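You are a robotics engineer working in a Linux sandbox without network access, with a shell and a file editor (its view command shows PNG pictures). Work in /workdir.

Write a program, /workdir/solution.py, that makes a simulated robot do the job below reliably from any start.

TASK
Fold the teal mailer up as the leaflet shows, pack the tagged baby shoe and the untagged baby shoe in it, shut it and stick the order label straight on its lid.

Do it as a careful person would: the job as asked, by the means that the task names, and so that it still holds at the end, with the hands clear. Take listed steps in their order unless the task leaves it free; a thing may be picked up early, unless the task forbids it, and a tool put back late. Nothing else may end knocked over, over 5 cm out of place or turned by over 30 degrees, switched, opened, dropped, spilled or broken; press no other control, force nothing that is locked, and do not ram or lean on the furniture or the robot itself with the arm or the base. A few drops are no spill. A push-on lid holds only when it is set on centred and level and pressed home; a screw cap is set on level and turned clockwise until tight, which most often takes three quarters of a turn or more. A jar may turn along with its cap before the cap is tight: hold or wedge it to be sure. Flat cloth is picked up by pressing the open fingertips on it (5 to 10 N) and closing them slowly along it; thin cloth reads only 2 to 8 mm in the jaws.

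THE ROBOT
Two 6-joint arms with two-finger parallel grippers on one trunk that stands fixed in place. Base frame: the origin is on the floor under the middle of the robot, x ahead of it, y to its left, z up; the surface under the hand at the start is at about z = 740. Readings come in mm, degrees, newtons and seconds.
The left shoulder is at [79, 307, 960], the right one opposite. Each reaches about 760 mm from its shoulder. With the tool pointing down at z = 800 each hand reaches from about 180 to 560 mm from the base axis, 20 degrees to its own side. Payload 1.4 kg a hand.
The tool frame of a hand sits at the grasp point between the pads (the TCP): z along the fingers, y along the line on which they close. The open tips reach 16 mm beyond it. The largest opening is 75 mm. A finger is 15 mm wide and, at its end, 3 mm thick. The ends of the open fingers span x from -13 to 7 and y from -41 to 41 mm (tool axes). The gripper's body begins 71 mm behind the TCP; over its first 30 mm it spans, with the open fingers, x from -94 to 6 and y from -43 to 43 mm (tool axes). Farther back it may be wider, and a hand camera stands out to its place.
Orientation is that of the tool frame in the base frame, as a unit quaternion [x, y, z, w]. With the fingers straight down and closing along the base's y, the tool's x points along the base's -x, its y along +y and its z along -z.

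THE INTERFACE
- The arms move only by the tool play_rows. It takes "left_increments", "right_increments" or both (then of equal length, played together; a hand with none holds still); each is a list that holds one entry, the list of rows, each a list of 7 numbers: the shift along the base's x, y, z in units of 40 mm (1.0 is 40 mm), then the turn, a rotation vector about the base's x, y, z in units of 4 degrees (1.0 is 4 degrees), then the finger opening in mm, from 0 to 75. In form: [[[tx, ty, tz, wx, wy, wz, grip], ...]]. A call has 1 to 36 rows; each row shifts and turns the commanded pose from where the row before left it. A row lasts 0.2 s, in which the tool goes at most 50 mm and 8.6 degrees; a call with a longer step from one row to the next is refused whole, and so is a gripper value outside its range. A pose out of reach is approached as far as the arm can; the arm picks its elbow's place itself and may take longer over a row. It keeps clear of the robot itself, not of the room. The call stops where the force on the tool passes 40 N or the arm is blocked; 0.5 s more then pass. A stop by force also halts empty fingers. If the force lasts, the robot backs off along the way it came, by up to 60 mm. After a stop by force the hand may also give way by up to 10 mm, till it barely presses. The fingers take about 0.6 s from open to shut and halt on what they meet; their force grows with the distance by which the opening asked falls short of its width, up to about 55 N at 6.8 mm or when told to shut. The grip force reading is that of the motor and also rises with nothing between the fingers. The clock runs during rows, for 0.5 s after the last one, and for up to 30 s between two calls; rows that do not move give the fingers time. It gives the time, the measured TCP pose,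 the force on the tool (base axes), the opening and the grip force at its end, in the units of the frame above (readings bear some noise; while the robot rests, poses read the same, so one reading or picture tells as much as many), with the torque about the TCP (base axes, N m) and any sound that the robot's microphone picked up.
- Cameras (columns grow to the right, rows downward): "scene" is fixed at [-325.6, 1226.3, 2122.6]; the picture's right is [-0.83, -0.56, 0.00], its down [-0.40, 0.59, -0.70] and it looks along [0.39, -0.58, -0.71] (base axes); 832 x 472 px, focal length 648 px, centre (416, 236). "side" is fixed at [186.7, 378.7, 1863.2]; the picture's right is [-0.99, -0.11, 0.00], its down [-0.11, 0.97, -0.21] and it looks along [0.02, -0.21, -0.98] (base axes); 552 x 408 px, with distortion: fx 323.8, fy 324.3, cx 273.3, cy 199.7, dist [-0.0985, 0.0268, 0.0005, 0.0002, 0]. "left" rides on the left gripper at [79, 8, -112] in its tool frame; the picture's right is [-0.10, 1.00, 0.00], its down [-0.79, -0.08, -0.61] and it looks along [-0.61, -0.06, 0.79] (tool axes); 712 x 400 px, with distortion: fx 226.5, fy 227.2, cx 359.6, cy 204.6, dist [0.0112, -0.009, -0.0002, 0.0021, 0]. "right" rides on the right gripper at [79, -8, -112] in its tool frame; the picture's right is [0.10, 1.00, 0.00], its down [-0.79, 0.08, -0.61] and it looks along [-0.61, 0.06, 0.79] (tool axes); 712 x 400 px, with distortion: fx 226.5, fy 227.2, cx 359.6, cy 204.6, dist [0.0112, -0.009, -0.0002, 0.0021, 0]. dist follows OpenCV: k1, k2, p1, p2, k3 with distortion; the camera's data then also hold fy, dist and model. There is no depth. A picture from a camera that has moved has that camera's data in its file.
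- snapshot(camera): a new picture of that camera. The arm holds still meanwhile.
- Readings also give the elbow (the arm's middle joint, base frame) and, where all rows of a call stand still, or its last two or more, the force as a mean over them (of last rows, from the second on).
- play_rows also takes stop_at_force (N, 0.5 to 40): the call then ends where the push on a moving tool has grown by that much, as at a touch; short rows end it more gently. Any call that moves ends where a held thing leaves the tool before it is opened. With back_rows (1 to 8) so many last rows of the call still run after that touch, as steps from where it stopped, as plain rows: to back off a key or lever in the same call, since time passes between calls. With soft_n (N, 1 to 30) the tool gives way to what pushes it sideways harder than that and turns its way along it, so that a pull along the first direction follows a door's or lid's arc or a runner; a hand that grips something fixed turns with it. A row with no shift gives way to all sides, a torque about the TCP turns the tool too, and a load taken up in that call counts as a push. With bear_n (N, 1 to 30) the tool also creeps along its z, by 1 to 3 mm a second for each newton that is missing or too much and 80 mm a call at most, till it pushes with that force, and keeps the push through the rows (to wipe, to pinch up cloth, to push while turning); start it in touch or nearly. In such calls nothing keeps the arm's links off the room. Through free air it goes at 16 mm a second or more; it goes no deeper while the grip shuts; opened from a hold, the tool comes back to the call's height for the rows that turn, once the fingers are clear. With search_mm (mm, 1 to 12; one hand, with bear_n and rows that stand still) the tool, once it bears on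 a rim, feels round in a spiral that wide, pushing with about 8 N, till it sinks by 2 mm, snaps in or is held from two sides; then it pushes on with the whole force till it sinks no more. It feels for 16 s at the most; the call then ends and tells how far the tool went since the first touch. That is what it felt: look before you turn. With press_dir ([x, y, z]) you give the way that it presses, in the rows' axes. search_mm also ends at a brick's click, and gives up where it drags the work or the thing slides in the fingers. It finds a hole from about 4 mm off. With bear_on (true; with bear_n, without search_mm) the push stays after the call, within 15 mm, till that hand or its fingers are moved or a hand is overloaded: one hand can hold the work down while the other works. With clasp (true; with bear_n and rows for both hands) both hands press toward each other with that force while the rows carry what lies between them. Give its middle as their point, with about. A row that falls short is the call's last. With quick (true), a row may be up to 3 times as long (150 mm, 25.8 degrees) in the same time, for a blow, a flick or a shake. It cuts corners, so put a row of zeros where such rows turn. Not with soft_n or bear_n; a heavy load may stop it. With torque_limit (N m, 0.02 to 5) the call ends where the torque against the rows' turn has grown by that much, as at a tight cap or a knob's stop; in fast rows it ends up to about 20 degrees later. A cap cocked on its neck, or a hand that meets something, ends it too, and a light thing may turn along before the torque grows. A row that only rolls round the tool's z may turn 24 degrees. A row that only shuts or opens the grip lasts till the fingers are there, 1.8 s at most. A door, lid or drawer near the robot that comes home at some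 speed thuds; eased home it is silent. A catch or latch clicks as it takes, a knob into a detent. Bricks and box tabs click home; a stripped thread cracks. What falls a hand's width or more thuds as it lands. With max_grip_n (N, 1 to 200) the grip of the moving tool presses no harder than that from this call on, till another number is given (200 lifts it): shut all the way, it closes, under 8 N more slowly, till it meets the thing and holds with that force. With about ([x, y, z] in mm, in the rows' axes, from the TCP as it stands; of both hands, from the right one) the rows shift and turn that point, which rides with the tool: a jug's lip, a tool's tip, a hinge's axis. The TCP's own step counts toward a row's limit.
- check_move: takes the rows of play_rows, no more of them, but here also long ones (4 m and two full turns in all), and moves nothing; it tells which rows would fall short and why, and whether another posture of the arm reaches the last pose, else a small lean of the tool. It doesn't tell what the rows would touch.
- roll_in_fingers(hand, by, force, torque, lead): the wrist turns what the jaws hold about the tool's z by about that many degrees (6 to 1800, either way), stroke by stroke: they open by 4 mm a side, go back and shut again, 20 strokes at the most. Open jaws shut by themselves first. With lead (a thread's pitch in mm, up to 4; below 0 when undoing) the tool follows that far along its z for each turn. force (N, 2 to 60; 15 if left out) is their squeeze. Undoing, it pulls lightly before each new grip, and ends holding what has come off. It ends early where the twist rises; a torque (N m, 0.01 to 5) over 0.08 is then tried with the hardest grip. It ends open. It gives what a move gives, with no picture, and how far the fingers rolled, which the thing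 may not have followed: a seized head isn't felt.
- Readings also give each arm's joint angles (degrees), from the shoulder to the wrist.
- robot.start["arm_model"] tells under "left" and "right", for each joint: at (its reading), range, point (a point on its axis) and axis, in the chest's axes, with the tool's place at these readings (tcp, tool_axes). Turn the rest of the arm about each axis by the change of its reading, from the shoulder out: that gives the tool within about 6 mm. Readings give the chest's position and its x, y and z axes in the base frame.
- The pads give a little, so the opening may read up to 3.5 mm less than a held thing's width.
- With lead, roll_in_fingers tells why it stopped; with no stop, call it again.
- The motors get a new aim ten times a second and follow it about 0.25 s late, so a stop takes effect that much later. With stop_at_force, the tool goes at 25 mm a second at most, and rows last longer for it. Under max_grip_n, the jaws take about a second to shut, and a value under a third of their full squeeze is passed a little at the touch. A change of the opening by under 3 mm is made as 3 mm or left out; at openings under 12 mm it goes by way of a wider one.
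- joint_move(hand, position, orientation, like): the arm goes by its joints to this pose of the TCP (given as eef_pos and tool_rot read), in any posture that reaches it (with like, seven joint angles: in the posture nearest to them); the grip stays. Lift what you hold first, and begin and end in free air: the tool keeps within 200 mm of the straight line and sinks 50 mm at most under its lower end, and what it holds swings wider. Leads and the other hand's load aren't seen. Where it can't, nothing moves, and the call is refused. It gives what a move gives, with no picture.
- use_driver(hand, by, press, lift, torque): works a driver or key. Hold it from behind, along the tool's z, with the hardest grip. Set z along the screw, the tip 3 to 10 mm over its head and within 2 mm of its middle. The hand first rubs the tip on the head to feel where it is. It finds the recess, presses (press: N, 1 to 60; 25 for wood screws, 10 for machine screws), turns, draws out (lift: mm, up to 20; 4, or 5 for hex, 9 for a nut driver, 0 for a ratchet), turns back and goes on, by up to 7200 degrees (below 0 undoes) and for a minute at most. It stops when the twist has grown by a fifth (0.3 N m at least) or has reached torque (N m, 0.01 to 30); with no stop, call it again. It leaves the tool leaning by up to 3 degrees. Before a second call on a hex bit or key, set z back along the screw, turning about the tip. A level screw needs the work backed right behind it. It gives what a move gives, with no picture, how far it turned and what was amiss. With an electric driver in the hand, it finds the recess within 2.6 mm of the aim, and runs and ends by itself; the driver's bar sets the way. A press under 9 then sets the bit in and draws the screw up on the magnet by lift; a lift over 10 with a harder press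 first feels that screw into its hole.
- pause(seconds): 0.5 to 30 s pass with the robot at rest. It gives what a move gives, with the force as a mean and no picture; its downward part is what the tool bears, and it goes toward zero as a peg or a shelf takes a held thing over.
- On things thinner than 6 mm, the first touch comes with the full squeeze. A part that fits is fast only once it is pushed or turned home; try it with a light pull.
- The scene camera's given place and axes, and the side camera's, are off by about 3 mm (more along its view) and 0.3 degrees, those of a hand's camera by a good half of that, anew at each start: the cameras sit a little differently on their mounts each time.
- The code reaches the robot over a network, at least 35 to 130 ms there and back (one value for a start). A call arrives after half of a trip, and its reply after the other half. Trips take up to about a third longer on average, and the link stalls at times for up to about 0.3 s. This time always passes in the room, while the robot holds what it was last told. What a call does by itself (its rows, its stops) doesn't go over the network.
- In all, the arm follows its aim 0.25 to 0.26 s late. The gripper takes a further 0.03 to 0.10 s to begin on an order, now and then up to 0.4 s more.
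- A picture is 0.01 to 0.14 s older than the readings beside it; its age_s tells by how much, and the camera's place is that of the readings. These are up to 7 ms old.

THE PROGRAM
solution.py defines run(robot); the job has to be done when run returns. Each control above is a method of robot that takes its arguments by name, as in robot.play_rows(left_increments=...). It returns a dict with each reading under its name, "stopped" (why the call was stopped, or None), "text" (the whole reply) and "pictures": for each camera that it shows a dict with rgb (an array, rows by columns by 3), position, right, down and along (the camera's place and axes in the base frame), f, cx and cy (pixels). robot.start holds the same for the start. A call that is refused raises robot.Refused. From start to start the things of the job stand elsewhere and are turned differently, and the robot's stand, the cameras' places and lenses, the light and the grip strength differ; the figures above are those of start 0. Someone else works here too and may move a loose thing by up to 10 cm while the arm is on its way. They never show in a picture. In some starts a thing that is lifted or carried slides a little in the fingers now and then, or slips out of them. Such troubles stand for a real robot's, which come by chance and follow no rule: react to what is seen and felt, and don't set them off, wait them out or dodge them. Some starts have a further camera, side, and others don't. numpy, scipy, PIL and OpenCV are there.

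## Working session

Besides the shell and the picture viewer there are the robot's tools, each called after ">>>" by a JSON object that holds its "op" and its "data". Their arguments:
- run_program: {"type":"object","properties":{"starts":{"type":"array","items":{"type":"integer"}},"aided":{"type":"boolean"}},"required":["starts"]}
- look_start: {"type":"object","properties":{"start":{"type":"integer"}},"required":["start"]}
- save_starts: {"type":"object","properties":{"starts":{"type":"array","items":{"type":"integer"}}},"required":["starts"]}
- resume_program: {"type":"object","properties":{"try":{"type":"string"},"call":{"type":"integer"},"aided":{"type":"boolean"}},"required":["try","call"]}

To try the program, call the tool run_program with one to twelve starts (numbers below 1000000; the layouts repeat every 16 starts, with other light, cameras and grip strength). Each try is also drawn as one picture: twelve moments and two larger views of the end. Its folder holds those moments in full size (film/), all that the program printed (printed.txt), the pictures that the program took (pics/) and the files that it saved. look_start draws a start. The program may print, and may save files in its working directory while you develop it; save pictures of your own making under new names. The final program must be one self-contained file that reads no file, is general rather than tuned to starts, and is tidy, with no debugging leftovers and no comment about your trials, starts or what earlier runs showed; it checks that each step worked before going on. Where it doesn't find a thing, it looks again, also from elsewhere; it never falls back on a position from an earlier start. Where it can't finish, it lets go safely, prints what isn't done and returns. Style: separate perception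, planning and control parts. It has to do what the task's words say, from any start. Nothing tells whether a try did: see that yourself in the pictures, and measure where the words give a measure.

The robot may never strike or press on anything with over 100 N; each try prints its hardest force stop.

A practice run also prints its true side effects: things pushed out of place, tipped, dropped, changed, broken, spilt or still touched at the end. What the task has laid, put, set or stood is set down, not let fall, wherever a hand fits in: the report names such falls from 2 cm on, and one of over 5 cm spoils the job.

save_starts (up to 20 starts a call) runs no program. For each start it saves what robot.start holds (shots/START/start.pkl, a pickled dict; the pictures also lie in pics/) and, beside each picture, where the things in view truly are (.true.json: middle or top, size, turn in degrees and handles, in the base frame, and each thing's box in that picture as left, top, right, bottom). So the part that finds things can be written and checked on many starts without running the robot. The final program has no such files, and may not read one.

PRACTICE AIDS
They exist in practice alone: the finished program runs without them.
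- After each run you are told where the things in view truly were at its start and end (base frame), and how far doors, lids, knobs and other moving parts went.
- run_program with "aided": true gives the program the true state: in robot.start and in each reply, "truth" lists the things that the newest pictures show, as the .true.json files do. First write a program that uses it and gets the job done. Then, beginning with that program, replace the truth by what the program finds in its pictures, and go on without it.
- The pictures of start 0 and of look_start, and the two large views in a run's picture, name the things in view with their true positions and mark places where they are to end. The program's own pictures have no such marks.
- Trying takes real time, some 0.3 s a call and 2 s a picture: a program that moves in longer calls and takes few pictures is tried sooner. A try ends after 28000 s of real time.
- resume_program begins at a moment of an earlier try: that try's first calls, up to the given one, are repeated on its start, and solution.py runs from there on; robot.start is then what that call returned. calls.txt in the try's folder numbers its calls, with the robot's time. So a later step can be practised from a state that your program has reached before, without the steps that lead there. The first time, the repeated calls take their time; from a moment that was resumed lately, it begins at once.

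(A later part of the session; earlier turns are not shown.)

View /workdir/tmp/o.png

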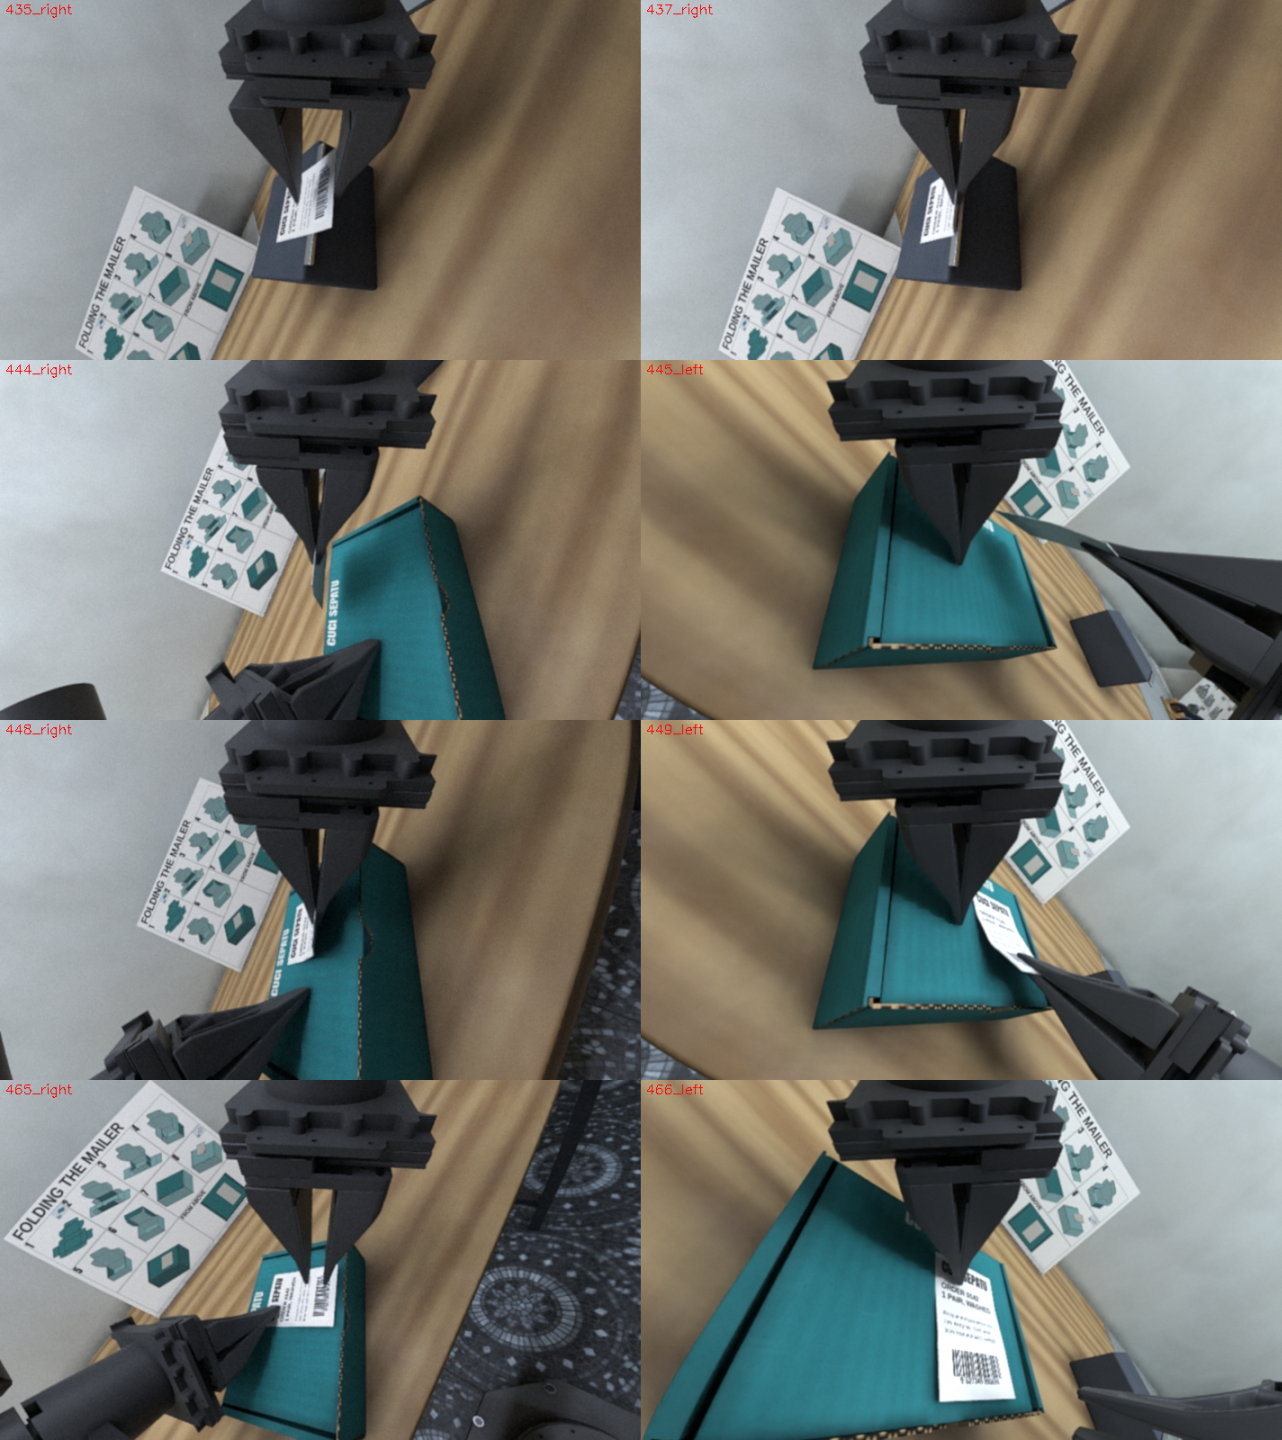

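```bash
cd /workdir; wc -l src/*.py; cat solution.py; cat harness.py; cat ed.py
```

```text
   320 src/a_geometry.py
   120 src/b_mailer.py
   595 src/c_perception.py
   540 src/d_recipes.py
   362 src/d_routes.py
   291 src/e_control.py
   499 src/f_job.py
  2727 total
import sys;sys.path.insert(0,'/workdir')
import harness
from harness import *
def shut_lid(self):
    lid = self.lid
    hand, helper = lid.hand, lid.helper
    self.raise_lid();probe(self,'raised')
    ajar = min(lid.UPRIGHT + 5, lid.ajar(self.mailer))
    self.work(helper, (120, lid.guide(ajar, 88, off=25)))
    T=lid.tucking(ajar);n=len(T[hand])
    for a in range(0,n,2):
        self.rig.move([(40, {who: [way.on(self.mailer.frame) for way in ways[a:a+2]] for who, ways in T.items()})]);probe(self,f'stage{a+1}')
    self.work(hand, (30, *lid.closing()));probe(self,'closed')
    self.expect(lid.RESULT)
    height = apply(self.in_mailer(hand), TIP)[2];say('height',height)
    self.work(hand, (30, lid.push(0, share=0), lid.push(0, share=0, off=15)), (100, lid.push(0, share=0, off=60)))
    self.look(*HANDS, doubtful={"lid": (-20, 93)})
    check(height < BOX_HEIGHT + 7 and self.mailer.folds["lid"] > 74, "the lid does not go down")
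Job.STEPS=tuple((s[0],shut_lid) if s[0]=='shut the lid' else s for s in Job.STEPS)
def run(robot): harness.drive(robot,resume=('083_start17',25),tries=1)
"""Dev harness around lib2: logging of truth against estimates, checkpoints, picture metadata."""
import sys,pickle,time,glob,traceback,copy
sys.path.insert(0,'/workdir')
import lib2
from lib2 import *
np.set_printoptions(suppress=True,precision=1,linewidth=200)
TRUE={'front wall':'front','back wall':'back','lid':'lid','tuck flap':'tuck'}
SH={'front':'F','back':'B','lid':'lid','tuck':'T'}
for s_ in HANDS:
    for k,l,v in (('front ear','front ear','fe'),('back ear','back ear','be'),('outer wall','outer','o'),('wall top','top','t'),('inner wall','inner','i'),('lid wing','wing','w')):
        TRUE[f'{s_} {k}']=f'{s_} {l}';SH[f'{s_} {l}']=s_[0].upper()+v
class State:
    lines=[];pics=[];T={};fresh={};clock=0;job=None;t0=time.process_time();cpu={}
S=State
def say(*a):
    S.lines.append(' '.join(str(x) for x in a));open('log.txt','w').write('\n'.join(S.lines)+'\n')
lib2.print=lambda *a:(say('>>',*a),print(*a))
class Counted:
    def __init__(s,robot,n=0):
        s._r=robot;s.n=n;s.note(robot.start)
    def note(s,reply):
        S.clock=reply.get('clock',S.clock);S.reply=reply
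        if reply.get('pictures'):
            for t in reply.get('truth',[]): S.T[t['name']]=t;S.fresh[t['name']]=s.n
        extra=[f'{k}: {v}' for k,v in reply.items() if not k.startswith(('left_','right_','chest','text','clock','truth','pictures','stopped','arm_model','taken')) and 'joints allow' not in k and 'stops so far' not in k]
        if reply.get('stopped') or extra: say('  !',s.n,reply.get('stopped'),extra,reply.get('left_force'),reply.get('right_force'),where())
    def __getattr__(s,k):
        v=getattr(s._r,k)
        if k in('start','Refused'): return v
        def f(**kw):
            s.n+=1
            r=v(**kw);s.note(r);return r
        return f
def where():
    return '/'.join(f'{f.name}:{f.lineno}' for f in traceback.extract_stack() if f.filename.endswith('lib2.py') and f.name not in('persist','play','move','go','work'))
def true_folds(since):
    return {TRUE[n[12:]]:t['now'] for n,t in S.T.items() if 'now' in t and S.fresh[n]>since}
def true_frame():
    m=S.T.get('teal mailer')
    return None if m is None else planar(*m['centre'][:2],m['yaw'])
def fmt(F): return f'({F[0,3]:.0f},{F[1,3]:.0f},{heading(F):.0f})'
_develop=Rig.develop
def develop(s,camera,reply):
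    p=_develop(s,camera,reply);n=getattr(s.robot,'n',0)
    if reply is not s.robot.start:
        m=S.job.mailer if S.job else None
        S.pics.append(dict(n=n,camera=camera,arms=p.arms,pose=p.pose,gain=p.gain,truth=reply.get('truth'),where=where(),step=S.step,
            data={k:v for k,v in reply['pictures'][camera].items() if k!='rgb'},mailer=m and (m.frame,dict(m.folds)),models=copy.deepcopy(s.models),hidden=None))
    return p
Rig.develop=develop
_look=Worker.look
def look(s,*hands,doubtful=None):
    n=s.rig.robot.n;before=s.mailer;t=time.process_time();err=None
    try: return _look(s,*hands,doubtful=doubtful)
    except Failed as e: err=e;raise
    finally:
        for p in S.pics[-len(hands):]: p['doubtful']=doubtful;p['group']=n
        tf=true_folds(n);m=s.mailer;T=true_frame();txt=''
        if T is not None:
            off=getattr(s,'offset',np.eye(4));T=off@T;d=invert(T)@m.frame
            txt=f'err({d[0,3]:.0f},{d[1,3]:.0f},{heading(d):.0f}) tilt {S.T["teal mailer"].get("tilt")}'
        fs=' '.join(f'{SH[k]}={m.folds[k]:.0f}/{tf[k]:.0f}' if k in tf else f'{SH[k]}={m.folds[k]:.0f}' for k in SH if k in (doubtful or {}) or (k in tf and abs(tf[k]-m.folds[k])>5) or (T is None and abs(m.folds[k]-before.folds[k])>4))
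        mv=gap(before.frame,m.frame)
        say(f'  look {n+1}',''.join(h[0] for h in hands),fmt(m.frame),f'mv {mv[0]:.0f}/{mv[1]:.0f}',txt,fs,f'[{S.fit}]',f'FAILED {err}' if err else '',f'{time.process_time()-t:.1f}s')
Worker.look=look
_explains=MailerTracker.explains
def explains(s,mailer,agreeing):
    S.fit=f'n{agreeing} ov{s.overlap(mailer):.2f}';return _explains(s,mailer,agreeing)
MailerTracker.explains=explains
_cal=lib2.calibrate_arms
def cal(models,sessions):
    f,mis=_cal(models,sessions);say('  calib views',len(sessions[-1][1]),f'misfit {mis:.2f}',fmt(f),'true',fmt(true_frame()) if S.T else '',[models[h].params[3:6] for h in HANDS])
    if S.T: S.job.offset=f@invert(true_frame())
    return f,mis
lib2.calibrate_arms=cal
_pinch=Job.pinch
def pinch(s,hand,what):
    try: _pinch(s,hand,what)
    finally: say('  pinch',what,s.rig[hand].width)
Job.pinch=pinch
_play=Rig.play
def play(s,tracks,**o):
    try: return _play(s,tracks,**o)
    finally:
        m=S.job.mailer if S.job else None;I=invert(m.frame) if m else np.eye(4);out=[]
        for h in HANDS:
            a=s[h]
            if h in tracks or a.torque.any():
                tip,goal=apply(I@a.tool,TIP),apply(I@a.goal,TIP)
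                out.append(f'{h[0].upper()}{"" if h in tracks else "(idle)"} goal{goal.round(0)} d{(tip-goal).round(1)} f{(I[:3,:3]@a.force).round(0)} w{a.width:.1f}')
        with open('trace.txt','a') as f: f.write(f'{getattr(s.robot,"n",0)} t{S.clock:.0f} {where()} '+' | '.join(out)+'\n')
Rig.play=play
_lih=Job.label_in_hand
def lih(s):
    r=_lih(s)
    if r is not None:
        d=invert(s.label_grip.label_in_tool())@r;say('  label in hand',d[:3,3],f'{heading(d):.1f}','width',s.rig[s.label_grip.hand].width,'true',S.T.get('order label'))
    return r
Job.label_in_hand=lih
_fl=lib2.find_label
def fl(p,g,*a):
    r=_fl(p,g,*a)
    t=S.T.get('order label');off=getattr(S.job,'offset',np.eye(4))
    say('  find_label guess',fmt(g),'->',None if r is None else fmt(r),'true',t and fmt(off@planar(*t['centre'][:2],t['yaw'])));return r
lib2.find_label=fl
def final_truth():
    T=true_frame()
    if T is None: return
    I=invert(T)
    say('TRUE',*[f"{n[:8]}{fmt(I@planar(*t['centre'][:2],t['yaw']))}z{t['centre'][2]-740:.0f}" for n,t in S.T.items() if 'shoe' in n or n=='order label'],' '.join(f'{SH[k]}={v:.0f}' for k,v in true_folds(-1).items()))
def probe(job,tag,*cams):
    n=job.rig.robot.n
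    for c in cams or('scene',): job.rig.snapshot(c)
    T=true_frame();off=getattr(job,'offset',np.eye(4));d=invert(job.mailer.frame)@off@T;tf=true_folds(n);l=S.T.get('order label')
    lab='' if not l or S.fresh['order label']<=n else f"label{fmt(invert(T)@planar(*l['centre'][:2],l['yaw']))} z{np.array(l['foot_top_z'])-740} tilt{l['tilt']}"
    say('   probe',tag,n+1,f'box moved({d[0,3]:.0f},{d[1,3]:.0f},{heading(d):.0f}) tilt',S.T['teal mailer']['tilt'],' '.join(f'{SH[k]}={tf[k]:.0f}' for k in('lid','tuck','back','front','left wing','right wing') if k in tf),lab,
        *[f'{h[0]}:d{(apply(job.in_mailer(h),TIP)-apply(invert(job.mailer.frame)@job.rig[h].goal,TIP)).round(0)}' for h in HANDS])
def checkpoint(job,number):
    d=dict(job.__dict__);rig=copy.copy(job.rig);rig.robot=None;d['rig']=rig
    for a in rig.arms.values(): a.reading={k:v for k,v in a.reading.items() if k!='pictures'}
    if number>Job.STEPS.index(next(s for s in Job.STEPS if s[0]=='fold the front wall')): d['sessions']=[]
    pickle.dump((d,job.rig.robot.n),open(f'ck_{number}.pkl','wb'))
def number_of(name): return name if isinstance(name,int) else next(i for i,s in enumerate(Job.STEPS) if name in s[0])
def restore(robot,run,step):
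    d,n=pickle.load(open(glob.glob(f'/workdir/runs/{run}*')[0]+f'/ck_{number_of(step)}.pkl','rb'))
    job=Job.__new__(Job);job.loads={};job.carried=None;job.__dict__.update(d);job.rig.robot=Counted(robot,n);return job
def pick_resume(robot,options):
    """options: {run: step}; picks the run whose checkpoint matches robot.start"""
    import cv2
    st=robot.start
    for run,step in options.items():
        folder=glob.glob(f'/workdir/runs/{run}*')[0];d,n=pickle.load(open(folder+f'/ck_{number_of(step)}.pkl','rb'))
        if 'clock' in st and 'left_eef_pos' in st:
            r=d['rig'].arms['left'].reading
            if np.allclose(st['left_eef_pos'],r['left_eef_pos'],atol=2) and np.allclose(st['right_eef_pos'],r['right_eef_pos'],atol=2): return run,step
        for cam,p in st.get('pictures',{}).items():
            if cam in HANDS and np.linalg.norm(np.array(p['position'])-d['rig'].arms[cam].read_pose()[:3,3]-d['rig'].arms[cam].read_pose()[:3,:3]@d['rig'].arms[cam].model.mount[:3,3])<1.0: return run,step
    raise RuntimeError('no checkpoint matches')
def drive(robot,resume=None,until=None,tries=None,after=None):
    S.step='start';first=0
    if isinstance(resume,dict):
        import os,re
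        say('cwd',os.getcwd());resume=pick_resume(robot,resume)
    if resume: job=restore(robot,*resume);first=number_of(resume[1])
    else: job=Job(Counted(robot))
    S.job=job
    if tries: Job.TRIES=tries
    try:
        for number,step in enumerate(Job.STEPS):
            if number<first: continue
            checkpoint(job,number)
            if until is not None and number>=number_of(until): break
            S.step=step[0];say(f'STEP {number} call {job.rig.robot.n} t={S.clock:.0f} cpu={time.process_time()-S.t0:.0f}',step[0])
            ok=job.persist(*step)
            if 'survey' in step[0] and ok:
                off=getattr(job,'offset',np.eye(4))
                say('  room: front',job.room.outline[:,0].min(),'leaflet',job.room.leaflet_foot,'label',fmt(job.room.label),'shoes',*map(fmt,job.room.shoes),'| true',*[fmt(off@planar(*t['centre'][:2],t['yaw'])) for n,t in S.T.items() if 'shoe' in n or 'label' in n])
            if 'choose' in step[0] and ok: say('  stances',*{f'{fmt(v.frame)}={v.least:.0f}':0 for v in job.stances.values()},job.lid_side,job.label_grip and (job.lid.hand,job.label_grip.skew,job.label_grip.camera_side))
            if not ok: say('GAVE UP');break
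        if after: after(job)
        job.rig.robot.snapshot(camera='scene');final_truth()
    except BaseException:
        say(traceback.format_exc())
    finally:
        say(f'END call {job.rig.robot.n} t={S.clock:.0f} cpu={time.process_time()-S.t0:.0f}')
        pickle.dump(S.pics,open('pics.pkl','wb'))
def sub(f,a,b):
    import glob
    p=glob.glob('/workdir/src/'+f+'*')[0];s=open(p).read();assert s.count(a)==1,(f,s.count(a),a);open(p,'w').write(s.replace(a,b))
def suball(f,a,b):
    import glob
    p=glob.glob('/workdir/src/'+f+'*')[0];s=open(p).read();assert s.count(a)>=1,(f,a);open(p,'w').write(s.replace(a,b))
def between(f,a,b,new):
    """replace from the start of a up to (not including) b"""
    import glob
    p=glob.glob('/workdir/src/'+f+'*')[0];s=open(p).read();assert s.count(a)==1,(f,s.count(a),a);i=s.index(a);j=s.index(b,i+1) if b else len(s);open(p,'w').write(s[:i]+new+s[j:])
```

```bash
cd /workdir; cat src/d_recipes.py
```

```text
# =============================================================================
# Planning: the moves of each step, in the mailer's frame
# =============================================================================

class Way:
    """A waypoint: tool pose, finger opening, and the force (N) that a point of the tool is to exert."""

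    def __init__(self, tool, opening, push=(0, 0, 0), point=TIP):
        self.tool, self.opening = tool, opening
        self.push, self.point = np.asarray(push, float), np.asarray(point, float)

    def on(self, frame):
        return Way(frame @ self.tool, self.opening, frame[:3, :3] @ self.push, self.point)

    def lifted(self, height):
        return Way(shift(z=height) @ self.tool, self.opening)

    def opened(self, opening):
        return Way(self.tool, opening, self.push, self.point)


def attitude(inward=0.0, ahead=0.0, yaw=0.0):
    """Tool rotation on a bench: fingers down and closing along x, turned by yaw, then pointed inward and ahead."""
    return spin((ahead, inward, 0)) @ spin(Z * yaw) @ facing(-Z, -Y)


class Bench:
    """A hand's own axes at the mailer: x toward its side, y away from the robot; the left hand's are mirrored."""

    def __init__(self, hand, lid_side=None):
        self.hand = hand
        self.axes = spin(Z * -90 * SIDE.get(lid_side, 0)) @ np.diag([-SIDE[hand], 1, 1])
        self.mirror = np.array([1, -SIDE[hand], 1])

    def way(self, rotation, point, target, opening, push=(0, 0, 0)):
        """The waypoint that puts a point of the tool on a target."""
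        point = self.mirror * point
        return Way(place(self.axes @ rotation * self.mirror, point, self.axes @ target), opening,
                   self.axes @ push, point)

    def locate(self, tool, point):
        return apply(tool, self.mirror * point) @ self.axes


def ray(angle, run=X):
    """Direction of a panel that is folded up by this angle."""
    return run * cosd(angle) + Z * sind(angle)


def crease_moment(angle, stiffness):
    """Moment (N mm) that folds a fresh crease so far."""
    return stiffness * min(angle, 0.45 * angle + 5.5)


def by(hand, ways):
    """Ways paired with their hand. Each move lists its telling ways so, for choosing where to make it."""
    return [(hand, way) for way in ways]


class Press:
    """Closed fingers that bear straight down on a spot."""

    def __init__(self, bench, rotation, spot, force, height=CARD):
        self.hand, self.spot = bench.hand, bench.axes @ (*spot, height)
        touch = bench.way(rotation, TIP, (*spot, height), 0)
        self.hover = touch.lifted(45)
        self.landing = [touch.lifted(3)] + [Way(touch.tool, 0, -f * Z) for f in (1, 3, 6, force)]

    def braced(self, push):
        """The press, leaning against a push of the other hand."""
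        return Way(self.landing[-1].tool, 0, self.landing[-1].push - push)

    def ways(self):
        return by(self.hand, self.landing[-1:])


class Flap:
    """A flat panel that the closed fingers prise up by its edge, so far that it stays a little raised."""

    TOP, MOST_LEAN, ENOUGH = 38.0, 32.0, 8.0

    def __init__(self, name, bench, holder, hinge, run, length, stiffness, rotation=attitude()):
        self.name, self.bench, self.hand, self.holder = name, bench, bench.hand, holder
        self.hinge, self.run = np.array([*hinge, 0.0]), np.array([*run, 0.0])
        self.length, self.stiffness, self.rotation = length, stiffness, rotation
        self.doubtful, self.prised = {name: (-3, 105)}, {name: 14}
        self.edge = bench.axes @ (self.hinge + length * self.run)
        self.inward = bench.axes @ -self.run
        self.grip = 3.0 + max(stiffness, 1.7)
        self.hover = self.prise(length + 12, 0).lifted(60)

    def slope(self, mailer):
        return mailer.folds[self.name]

    def hinge_at(self, slope):
        return self.hinge

    def finger(self, outward, above=0.0):
        """A point at the lower corner of the fingers' ends, so far outward from between the jaws."""
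        corner = np.clip(-20 * self.rotation[2, 0], -5, 5)
        return np.array([corner, np.sign(self.rotation[:, 1] @ self.run) * outward, TIP[2] - above])

    def way(self, finger, opening, lean, radius, angle, radial, across):
        """A finger at a radius and angle about the crease, pushing toward the crease and across the card."""
        push = across * ray(angle + 90, self.run) - radial * ray(angle, self.run)
        return self.bench.way(spin(np.cross(Z, self.run) * lean) @ self.rotation, finger,
                              self.hinge_at(angle) + radius * ray(angle, self.run), opening, push)

    def prise(self, radius, angle, radial=0.0, across=0.0):
        """The fingers lean over the card as it rises, which keeps its edge on their flank."""
        lean = np.clip(4 + 0.82 * angle, 4, self.MOST_LEAN)
        return self.way(self.finger(-3), 0, -lean, radius, angle, radial, across)

    def radius(self, tool):
        return np.hypot(*np.array([self.run, Z]) @ (self.bench.locate(tool, self.finger(-3)) - self.hinge))

    def landing(self, overhangs, attempt=0):
        """Down beside the edge: on the table, or just below the card where that overhangs the table."""
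        if overhangs:
            return [self.prise(self.length + 7, -5)]
        return [self.prise(self.length + 7, 0, across=-force) for force in (1, 2.5, 5 + attempt)]

    def catching(self, overhangs, attempt):
        """Each new attempt bears a little harder on the table."""
        if overhangs:
            return [self.prise(self.length, -5, self.grip)]
        return [self.prise(self.length, 0, self.grip + 3 + attempt, -5 - attempt),
                self.prise(self.length, 0, self.grip, -1 - attempt)]

    def lifting(self, radius):
        ways = [self.prise(radius, angle, self.grip, crease_moment(angle, self.stiffness) / self.length)
                for angle in np.linspace(0, self.TOP, 7)]
        return ways + ways[-1:]

    def leaving(self, radius):
        return [self.prise(radius + 2, self.TOP), self.prise(radius + 16, self.TOP - 8), self.hover]

    def ways(self):
        return self.holder.ways() + by(self.hand, [self.hover, self.landing(False)[0], *self.lifting(self.length)[::3]])


class FoldedFlap(Flap):
    """One finger of the open jaws then folds the flap far over, so that it springs back to about upright."""

    def __init__(self, *flap, last, press, rest, leans=(10, 30), peek=0.0):
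        super().__init__(*flap)
        self.last, self.press, self.rest, self.leans, self.peek = last, press, rest, leans, peek

    def sweep(self, radius, angle, radial=0.0, across=0.0, progress=0.0, above=0.0, opening=40.0):
        return self.way(self.finger(opening / 2, above), opening, np.interp(progress, (0, 1), self.leans),
                        radius, angle, radial, across)

    def behind(self, angle):
        """The finger beside the raised edge, which is to meet it a little above the tip."""
        above = min(12.0, self.length * sind(angle) - 2)
        return self.sweep(self.length, angle, above=above).on(shift(*(-12 * self.inward))), above

    def sweeping(self, start):
        """From behind the raised flap over to its last angle."""
        above, radius = self.behind(start)[1], self.length - 13
        ways = [self.sweep(self.length, angle, np.interp(angle, (25, 55, 85), (self.grip - 1.3, 2, 0)),
                           crease_moment(angle, self.stiffness) / self.length, (angle - start) / 130,
                           np.interp(angle, (start, 85), (above, 12)))
                for angle in np.linspace(start, 85, 6)]
        stages = [(angle, 0) for angle in np.linspace(100, self.last, 4)] + [(self.last, self.press)]
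        return ways + [self.sweep(radius, angle, 0, crease_moment(angle, self.stiffness) / radius + extra,
                                  (angle - start) / 130, opening=np.interp(angle, (100, 140), (40, 22)))
                       for angle, extra in stages]

    def returning(self):
        radius = self.length - 13
        clear = self.sweep(radius + 8, 70, progress=0.3)
        return [self.sweep(radius, self.last - 10, progress=1, opening=22),
                self.sweep(radius + 4, 120, progress=0.6, opening=34), clear, clear.lifted(35),
                clear.lifted(70).on(shift(*self.peek * self.inward))]

    def ways(self):
        return super().ways() + by(self.hand, self.sweeping(20)[::2] + self.returning()[-1:])


def first_folds(lid_side):
    """Front wall, far wing, near wing and tuck flap of a blank whose lid points to that side."""
    lid, front = Bench(lid_side, lid_side), Bench(OTHER[lid_side], lid_side)
    on_base, on_lid = Press(lid, attitude(40), (30, -30), 17), Press(front, attitude(45), (-155, -10), 14)
    wings = [FoldedFlap(f"{side} wing", lid, on_lid, (195, sign * WING_X), (0, sign), WING_END - WING_X, 2.0,
                        attitude(20, 0, 90), leans=(9, 9), last=175, press=6, rest=90)
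             for side, sign in ((OTHER[lid_side], 1), (lid_side, -1))]
    return [FoldedFlap("front", front, on_base, (WALL_Y, -30), (1, 0), WALL_H, 3.0, last=152, press=2.5, rest=73,
                       peek=50),
            *wings,
            FoldedFlap("tuck", lid, on_lid, (TUCK_Y, -10), (1, 0), TUCK_END - TUCK_Y, 3.0, last=172, press=2, rest=89)]


class BackWall:
    """The hand pinches the near wing and steers the lid so that it folds the back wall."""

    OVER = ((8, -8), (20, -20), (35, -35), (50, -48), (70, -62), (90, -75), (110, -88), (125, -100), (140, -112),
            (150, -121), (154, -124), (154, -124))
    BACK = ((130, -108, 0.65), (105, -85, 0.35), (82, -64, 0))
    RESULT = {"back": 58, "lid": -62}

    def __init__(self, lid_side):
        self.hand, self.bench = lid_side, Bench(lid_side, lid_side)
        self.holder = Press(Bench(OTHER[lid_side], lid_side), attitude(22), (20, -10), 15)

    def way(self, wall, lid, share=1.0, opening=0.0):
        target = (WALL_Y, -77, CARD / 2) + WALL_H * ray(wall) + 92 * ray(wall + lid) + 33 * ray(wall + lid + 90)
        force = share * (crease_moment(wall, 3) + crease_moment(-lid, 3) + 20) / WALL_H
        return self.bench.way(attitude(36 - wall - lid, 0, 90), np.zeros(3), target, opening, force * ray(wall + 90))

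    def folding(self, start):
        return [self.way(wall, lid) for wall, lid in self.OVER if wall > start]

    def returning(self):
        return [self.way(*stage) for stage in self.BACK]

    def ways(self):
        return self.holder.ways() + by(self.hand, self.folding(0)[::2] + self.returning())


class Ear:
    """The hand pinches an ear from above and twists it inward."""

    def __init__(self, hand, wall):
        self.hand, self.bench, self.wall, self.name = hand, Bench(hand), wall, f"{hand} {wall} ear"
        self.holder = Press(Bench(OTHER[hand]), attitude(25), (175, -20), 14)
        self.sign, self.radius, self.height, self.tilt, self.first, self.lean = {
            "front": (-1, 34, 44, 0, 20, 12), "back": (1, 48, 46, 10, 0, 8)}[wall]

    def way(self, angle, opening=0.0, aside=0.0):
        up, along = ear_axes(self.sign, self.lean, angle)
        target = (EAR_X, self.sign * (WALL_Y + aside), CARD / 2) + self.height * up + self.radius * along
        rotation = facing(-up * cosd(self.tilt) - along * sind(self.tilt), along * self.sign)
        return self.bench.way(rotation, np.zeros(3), target, opening)

    def astride(self, wall_angle, ear_angle):
        """The open jaws about the ear as it stands."""
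        angle = max(self.first, ear_angle)
        aside = 40 * (cosd(wall_angle) - sind(self.lean)) + self.radius * sind(angle - ear_angle + 2)
        return self.way(angle, 50, 0.6 * aside), self.way(angle)

    def twisting(self, start):
        return [self.way(angle) for angle in (*np.linspace(max(self.first, start), 158, 8)[1:], 158, 158)]

    def returning(self):
        return [self.way(angle) for angle in (132, 106, 81)]

    def ways(self):
        return self.holder.ways() + by(self.hand, [self.astride(70, -5)[0].lifted(30), *self.twisting(0)[::2]])


def ear_axes(sign, lean, angle):
    """Directions of an ear's crease and of the ear itself, on a wall that leans outward."""
    inward = np.array([0, -sign * cosd(lean), sind(lean)])
    return ray(90 - lean, sign * Y), X * cosd(angle) + inward * sind(angle)


def on_inner_wall(outer, rolled, radius, y):
    """A point of the inner wall, for the outer wall's angle and that of each of the two creases above it."""
    return ((SIDE_X, y, CARD / 2) + (TOP_X - SIDE_X) * ray(outer) + (INNER_X - TOP_X) * ray(outer + rolled)
            + radius * ray(outer + 2 * rolled))


def side_shape(mailer, hand):
    """The outer wall's angle and the mean of the two creases above it."""
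    return mailer.folds[f"{hand} outer"], (mailer.folds[f"{hand} top"] + mailer.folds[f"{hand} inner"]) / 2


class OuterWall(Flap):
    """The side panel is taken up by its edge, pinched, and pulled far over once, so that it stays steep."""

    TOP, MOST_LEAN, ENOUGH, Y_AT = 42.0, 26.0, 6.0, -8.0

    def __init__(self, hand):
        holder = {"right": Press(Bench("left"), attitude(30, 0, 90), (25, -5), 16),
                  "left": Press(Bench("right"), attitude(15), (25, -30), 16)}[hand]
        super().__init__(f"{hand} outer", Bench(hand), holder, (146.2, self.Y_AT), (1, 0), INNER_END - 146.2, 1.2)
        self.doubtful = {self.name: (-3, 75), f"{hand} inner": (-6, 45)}
        self.prised = {self.name: 3, f"{hand} top": 4, f"{hand} inner": 4}
        self.result = {f"{hand} outer": 56, f"{hand} top": 3, f"{hand} inner": -2}
        self.viewpoint = self.bench.way(attitude(20), TIP, (165, -75, 135), 30)

    def slope(self, mailer):
        return np.dot(side_shape(mailer, self.hand), (1, 2))

    def hinge_at(self, slope):
        """The outer wall takes a share of the slope and lifts the creases above it."""
        return (SIDE_X, self.Y_AT, 0) + (self.hinge[0] - SIDE_X) * ray(0.3 * max(slope, 0))

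    def astride(self, target, opening, lean=10.0, push=(0, 0, 0)):
        return self.bench.way(attitude(lean), (0, -opening / 2, 0), target, opening, push)

    def rim(self, outer, rolled):
        """The inner wall's edge, or as near to it as the pads get."""
        return np.maximum(on_inner_wall(outer, rolled, 57, self.Y_AT), (-np.inf, -np.inf, 18))

    def reaching(self, *shape):
        return [self.astride(self.rim(*shape) + offset, 45) for offset in ((13, 0, 30), (11, 0, 0))]

    def gathering(self, outer, rolled):
        """One finger pushes the edge up and the jaws shut on it."""
        stages = ((2, 12, 45, 10, 0.2), (6, 20, 45, 10, 0.4), (14, 27, 32, 6, 0.6), (25, 31, 16, 3, 0.6))
        ways = [self.astride(self.rim(outer, rolled), 45, 10, -X)]
        for low, more, opening, lean, force in stages:
            slope, low = low + 2 * more, max(low, outer)
            if slope > outer + 2 * rolled:
                ways.append(self.astride(self.rim(low, (slope - low) / 2), opening, lean,
                                         force * ray(slope + 90) - ray(slope) * lean / 10))
        return ways + [self.pinch(max(outer, 25), (87 - max(outer, 25)) / 2)]

    def pinch(self, outer, rolled, share=1.0):
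        return self.bench.way(attitude(90 - outer - 2 * rolled), np.zeros(3),
                              on_inner_wall(outer, rolled, 57, self.Y_AT), 0,
                              share * crease_moment(outer, 2) / WALL_H * ray(outer + 90))

    def raising(self, outer):
        stages = ((40, 23), (55, 15), (70, 7), (88, -3, 1.2), (104, -12, 1.5), *[(118, -19, 1.8)] * 3, (90, -8, 0.6),
                  (60, 1, 0))
        return [self.pinch(*stage) for stage in stages if stage[0] > min(outer, 59)]

    def ways(self):
        return super().ways() + by(self.hand, self.reaching(0, 0) + self.raising(0)[::2] + [self.viewpoint])


class Uprights:
    """One hand holds the front wall upright; the other draws the back wall up by its ear, then bears on both ears."""

    FINGER = (0, -39, 16)

    def __init__(self, hand):
        self.hand, self.helper = hand, OTHER[hand]

    def pinch(self, height=28.0, opening=0.0, force=0.0, wall=90.0):
        target = (45, -WALL_Y - 32 * cosd(wall), height)
        return Bench(self.hand).way(attitude(30, 0, 90), TIP, target, opening, -force * Z)

    def on_ear(self, lean, push=(0, 0, 0), inward=0.0, ahead=-2.0):
        up, along = ear_axes(1, lean, 82)
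        target = (EAR_X - inward, WALL_Y, CARD / 2) + 55.2 * up + 23 * along
        return Bench(self.helper).way(attitude(18, ahead, 90), self.FINGER, target, 75, push)

    def drawing(self, lean):
        return [self.on_ear(lean).lifted(3), self.on_ear(lean, -Z), self.on_ear(lean - 1, (-0.4, -0.5, -2.5), 1),
                self.on_ear(lean - 5, (-1, -1, -3.5), 4), self.on_ear(12, (-1, -0.8, -4), 4)]

    def bearing(self, tool):
        """The rest of the way, with a sideways push that corrects the finger's drift so far."""
        aside = -1 + np.clip(0.2 * (83.5 - Bench(self.helper).locate(tool, self.FINGER)[0]), -1.5, 1.5)
        last = self.on_ear(-1, (aside, 0, -9), 4, 0)
        return [self.on_ear(6, (aside, -0.6, -4), 4), self.on_ear(0, (aside, -0.3, -5), 4, 0),
                Way(last.tool, 75, last.push)]

    def ways(self):
        return by(self.hand, [self.pinch()]) + by(self.helper, [self.on_ear(30), self.on_ear(0)])


class InnerWall:
    """One finger pushes the side upright, both roll the inner wall down, clamp it and push its tabs home."""

    Y_AT = -20.0

    def __init__(self, hand, first):
        self.name, self.hand, self.bench = f"{hand} inner", hand, Bench(hand)
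        self.uprights = Uprights(hand) if first else None
        self.holder = None if first else Press(Bench(OTHER[hand]), attitude(20, 12), (26, -25), 14)
        self.result = {f"{hand} outer": 90, f"{hand} top": 88, f"{hand} inner": 92, "front": 90, "back": 91,
                       f"{hand} front ear": 90, f"{hand} back ear": 90}
        self.hover = self.inner_finger((195, -75, 130), 28, 0)

    def inner_finger(self, target, lean, opening, push=(0, 0, 0)):
        return self.bench.way(attitude(lean), (0, opening / 2 + 3, 16), target, opening, push)

    def outer_finger(self, height, lean, opening, down=0.0, inward=1.0):
        return self.bench.way(attitude(lean, np.interp(lean, (0, 20), (12, 0))), (0, -max(opening, 6) / 2, 16),
                              (86.8, self.Y_AT, height), opening, (-inward, 0, -down))

    def behind(self, outer, rolled, lean, opening=0.0, force=0.0, off=0.0):
        """One finger on the back of the inner wall, or so far off it."""
        slope = outer + 2 * rolled
        return self.inner_finger(on_inner_wall(outer, rolled, 39, self.Y_AT) + off * ray(slope - 90),
                                 max(lean, 95 - slope), opening, force * ray(slope + 90))

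    def reaching(self, outer, rolled):
        near = self.behind(outer, rolled, 38, off=22)
        return [Way(near.tool @ shift(z=-45), 0), near]

    def raising(self, outer, rolled):
        stages = ((33, 12, 38, 5, 0), (45, 17, 44, 20, 0.3), (58, 19, 50, 38, 0.5), (70, 20, 55, 48, 0.7),
                  (80, 21, 55, 48, 1), (90, 21, 55, 48, 1.2))
        return [self.behind(outer, rolled, 38)] + [self.behind(stage[0], max(rolled, stage[1]), *stage[2:])
                                                   for stage in stages if stage[0] > min(outer, 75)]

    def rolling(self):
        return [self.outer_finger(*stage) for stage in ((50, 38, 48, 1, 1.2), (49, 18, 44, 2, 1.2),
                                                        (42, 4, 39, 2.5, 1.2), (28, 0, 31, 2.5, 1.2), (15, 0, 22, 2))]

    def clamp(self, down=0.0):
        return self.outer_finger(14, 0, 0, down)

    def astride(self, height, opening):
        return self.bench.way(attitude(0, 12), TIP, (EAR_X, self.Y_AT - max(0, height - 13) / 12, height), opening)

    def ways(self):
        ways = by(self.hand, self.reaching(54, 0) + self.raising(54, 0)[::2] + self.rolling()[::2])
        return ways + (self.uprights or self.holder).ways()


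EARS = [Ear(hand, wall) for hand in ("right", "left") for wall in ("front", "back")]
OUTER_WALLS = [OuterWall("right"), OuterWall("left")]
INNER_WALLS = [InnerWall("right", first=True), InnerWall("left", first=False)]

BOX_HEIGHT = 61.0
LABEL_PLACE = shift(*LABEL_ON_LID, BOX_HEIGHT)


class Lid:
    """One hand's closed fingers raise the lid while the other holds the box.

    That one then bears on the tuck flap, which bends it in and keeps the light box from being pushed away."""

    RESULT = {"lid": 90, "tuck": 90, "left wing": 90, "right wing": 90}
    UPRIGHT = 100.0
    # How far the lid is ajar, the tuck flap's fold and the force on it, the slant and share of the push on the lid.
    STAGES = ((95, 100, 1.0, 90, 0.1), (88, 108, 1.4, 80, 0.4), (78, 111, 1.6, 68, 0.6), (66, 112, 1.7, 55, 0.7),
              (54, 112, 1.7, 45, 0.8), (42, 112, 1.7, 35, 0.9), (34, 112, 1.7, 30, 1.0), (26, 112, 1.7, 26, 1.0))

    def __init__(self, hand):
        self.hand, self.helper = hand, OTHER[hand]

    @staticmethod
    def on_lid(ajar, along, above, x):
        return (x, WALL_Y, 59) + along * ray(ajar, -Y) + above * ray(ajar + 90, -Y)

    @staticmethod
    def ajar(mailer):
        return 180 - mailer.folds["back"] - mailer.folds["lid"]

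    def pinch(self, height=47.0, opening=0.0, force=0.0, x=40.0, y=-WALL_Y):
        return Bench(self.helper).way(attitude(60, 0, 90), TIP, (x, y, height), opening, (0, force / 4, -force))

    def unpinching(self):
        return [self.pinch(), *[self.pinch(opening=14)] * 2, self.pinch(75, 14, x=55), self.pinch(100, 0, x=65, y=-85)]

    def push(self, ajar, slant=None, share=1.0, off=0.0, aside=0.0):
        """The fingers on the lid when it is so far ajar; they push at a slant from straight down."""
        slant = ajar if slant is None else slant
        along, x = np.interp(ajar, (60, 100), (68, 76)), np.interp(ajar, (100, 150), (15, 35))
        force = share * 3 * (8 + 0.45 * max(0, 147 - ajar)) / along / cosd(ajar - slant)
        above = 1.5 + off + max(0, -cosd(ajar)) * (0.6 * (WING_X - x) + 3)
        rotation = attitude(np.interp(ajar, (50, 88), (45, 68)), np.interp(ajar, (110, 150), (0, 12)))
        return Bench(self.hand).way(rotation, (5, 0, 16), self.on_lid(ajar, along, above, x + aside), 0,
                                    -force * ray(slant + 90, -Y))

    def raising(self, start):
        """Up and over, and back to where the lid stands almost by itself."""
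        stages = ((140,), (125,), (110,), (92, 80), (82, 65), (72, 52), (72, 52), (86, 80, 0.6))
        return ([self.push(start)] + [self.push(*stage) for stage in stages if stage[0] < start]
                + [self.push(self.UPRIGHT, share=0.25)])

    def guide(self, ajar, fold, force=0.0, radius=36.0, off=0.0):
        """The helper's fingers on the outside of the tuck flap, which they also draw along."""
        along, outward = ray(ajar - fold, -Y), ray(ajar - fold + 90, -Y)
        target = self.on_lid(ajar, TUCK_Y - LID_Y, 0, 5) + radius * along + (4 + off) * outward
        return Bench(self.helper).way(attitude(45, 10, 90), TIP, target, 0, force * (0.3 * along - outward))

    def tucking(self, start):
        """The ways of both hands."""
        stages = [stage for stage in self.STAGES if stage[0] < start - 3]
        return {self.helper: [self.guide(start, 88)] + [self.guide(*stage[:3]) for stage in stages]
                + [self.guide(18, 108, 1.6, 27), self.guide(18, 100, 0, 22, 30)],
                self.hand: [self.push(start, share=0.2)] + [self.push(stage[0], *stage[3:]) for stage in stages]
                + [self.push(15, 18, 1.4), self.push(12, 0, 1.4)]}

    def closing(self):
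        return [self.push(6, 0, 1.5), self.push(0, 0, 1.5), self.push(0, 0, 3)]

    def ways(self):
        return (by(self.hand, [self.push(154, share=0, off=14, aside=100), *self.raising(154)[::2], self.push(0)])
                + by(self.helper, [self.pinch(), self.unpinching()[-1], *self.tucking(100)[self.helper][::3]]))


class LabelGrip:
    """A pinch on the label's free end; its ways lie in the label's frame."""

    PITCH, DEPTH, HANG = 35.0, 34.0, 41.0
    FREE = LABEL_LENGTH / 2 + DEPTH

    def __init__(self, hand, skew, camera_side):
        self.hand, self.helper, self.skew, self.camera_side = hand, OTHER[hand], skew, camera_side

    def way(self, y, z, opening, pitch=PITCH, by_lower_finger=False):
        rotation = spin(ray(90 - pitch, Y) * self.skew) @ facing(ray(-pitch, Y), X * self.camera_side)
        lower = -np.sign(rotation[:, 1] @ (Y + Z)) * opening / 2 * by_lower_finger
        return Way(place(rotation, TIP + lower * Y, (0, y, z)), opening)

    def hover(self):
        return self.way(-70, 8, 24)

    def pinch(self):
        return self.way(-self.DEPTH, 2, 24)

    def peeling(self):
        return [self.way(-28, 24, 0), self.way(-15, 55, 0), self.way(-15, 75, 0)]

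    def label_in_tool(self):
        """Frame of the label as it hangs from the fingers."""
        return invert(self.way(0, 0, 0).tool) @ turn(X, -self.HANG) @ shift(y=self.DEPTH)

    def load(self):
        """Spheres that cover the label, in the tool's frame."""
        return np.c_[apply(self.label_in_tool(), raised(rectangle(-22, 22, 0, 35))), np.full(4, 8.0)]

    def laying(self):
        """The label's far end meets the lid first and stays put while the rest is let down."""
        return [self.way(LABEL_LENGTH / 2 - self.FREE * cosd(angle), self.FREE * sind(angle), 0)
                for angle in (self.HANG, 33, 25, 16, 9)]

    def unsticking(self):
        """The jaws open and tip up, which peels the glue off the lower finger."""
        y = 2 - self.DEPTH
        return ([self.way(y, 10, 0)] + [self.way(y, 8, 16, by_lower_finger=True)] * 2
                + [self.way(y + 2, 4, 16, 55, True), self.way(y + 2, 4, 10, 70, True)])

    def withdrawing(self):
        y = 2 - self.DEPTH
        return [self.way(y - 30, 4, 10, 70, True), self.way(y - 30, 50, 10, 60)]

    def press(self, x, y, force):
        """The helper bears on a spot of the label's place on the lid; its way lies in the mailer's frame."""
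        spot = (-SIDE[self.helper] * (LABEL_ON_LID[0] + x), LABEL_ON_LID[1] + y)
        return Press(Bench(self.helper), attitude(55, -20, 60), spot, force, BOX_HEIGHT)

    def steadying(self):
        return self.press(SIDE[self.hand] * (LABEL_WIDTH / 2 + 22), -6, 6)

    def ways(self):
        return (by(self.hand, [way.on(LABEL_PLACE) for way in self.laying()[::4] + self.withdrawing()])
                + by(self.helper, [self.press(20, 35, 0).hover, self.press(20, -35, 0).hover, self.steadying().hover]))
```

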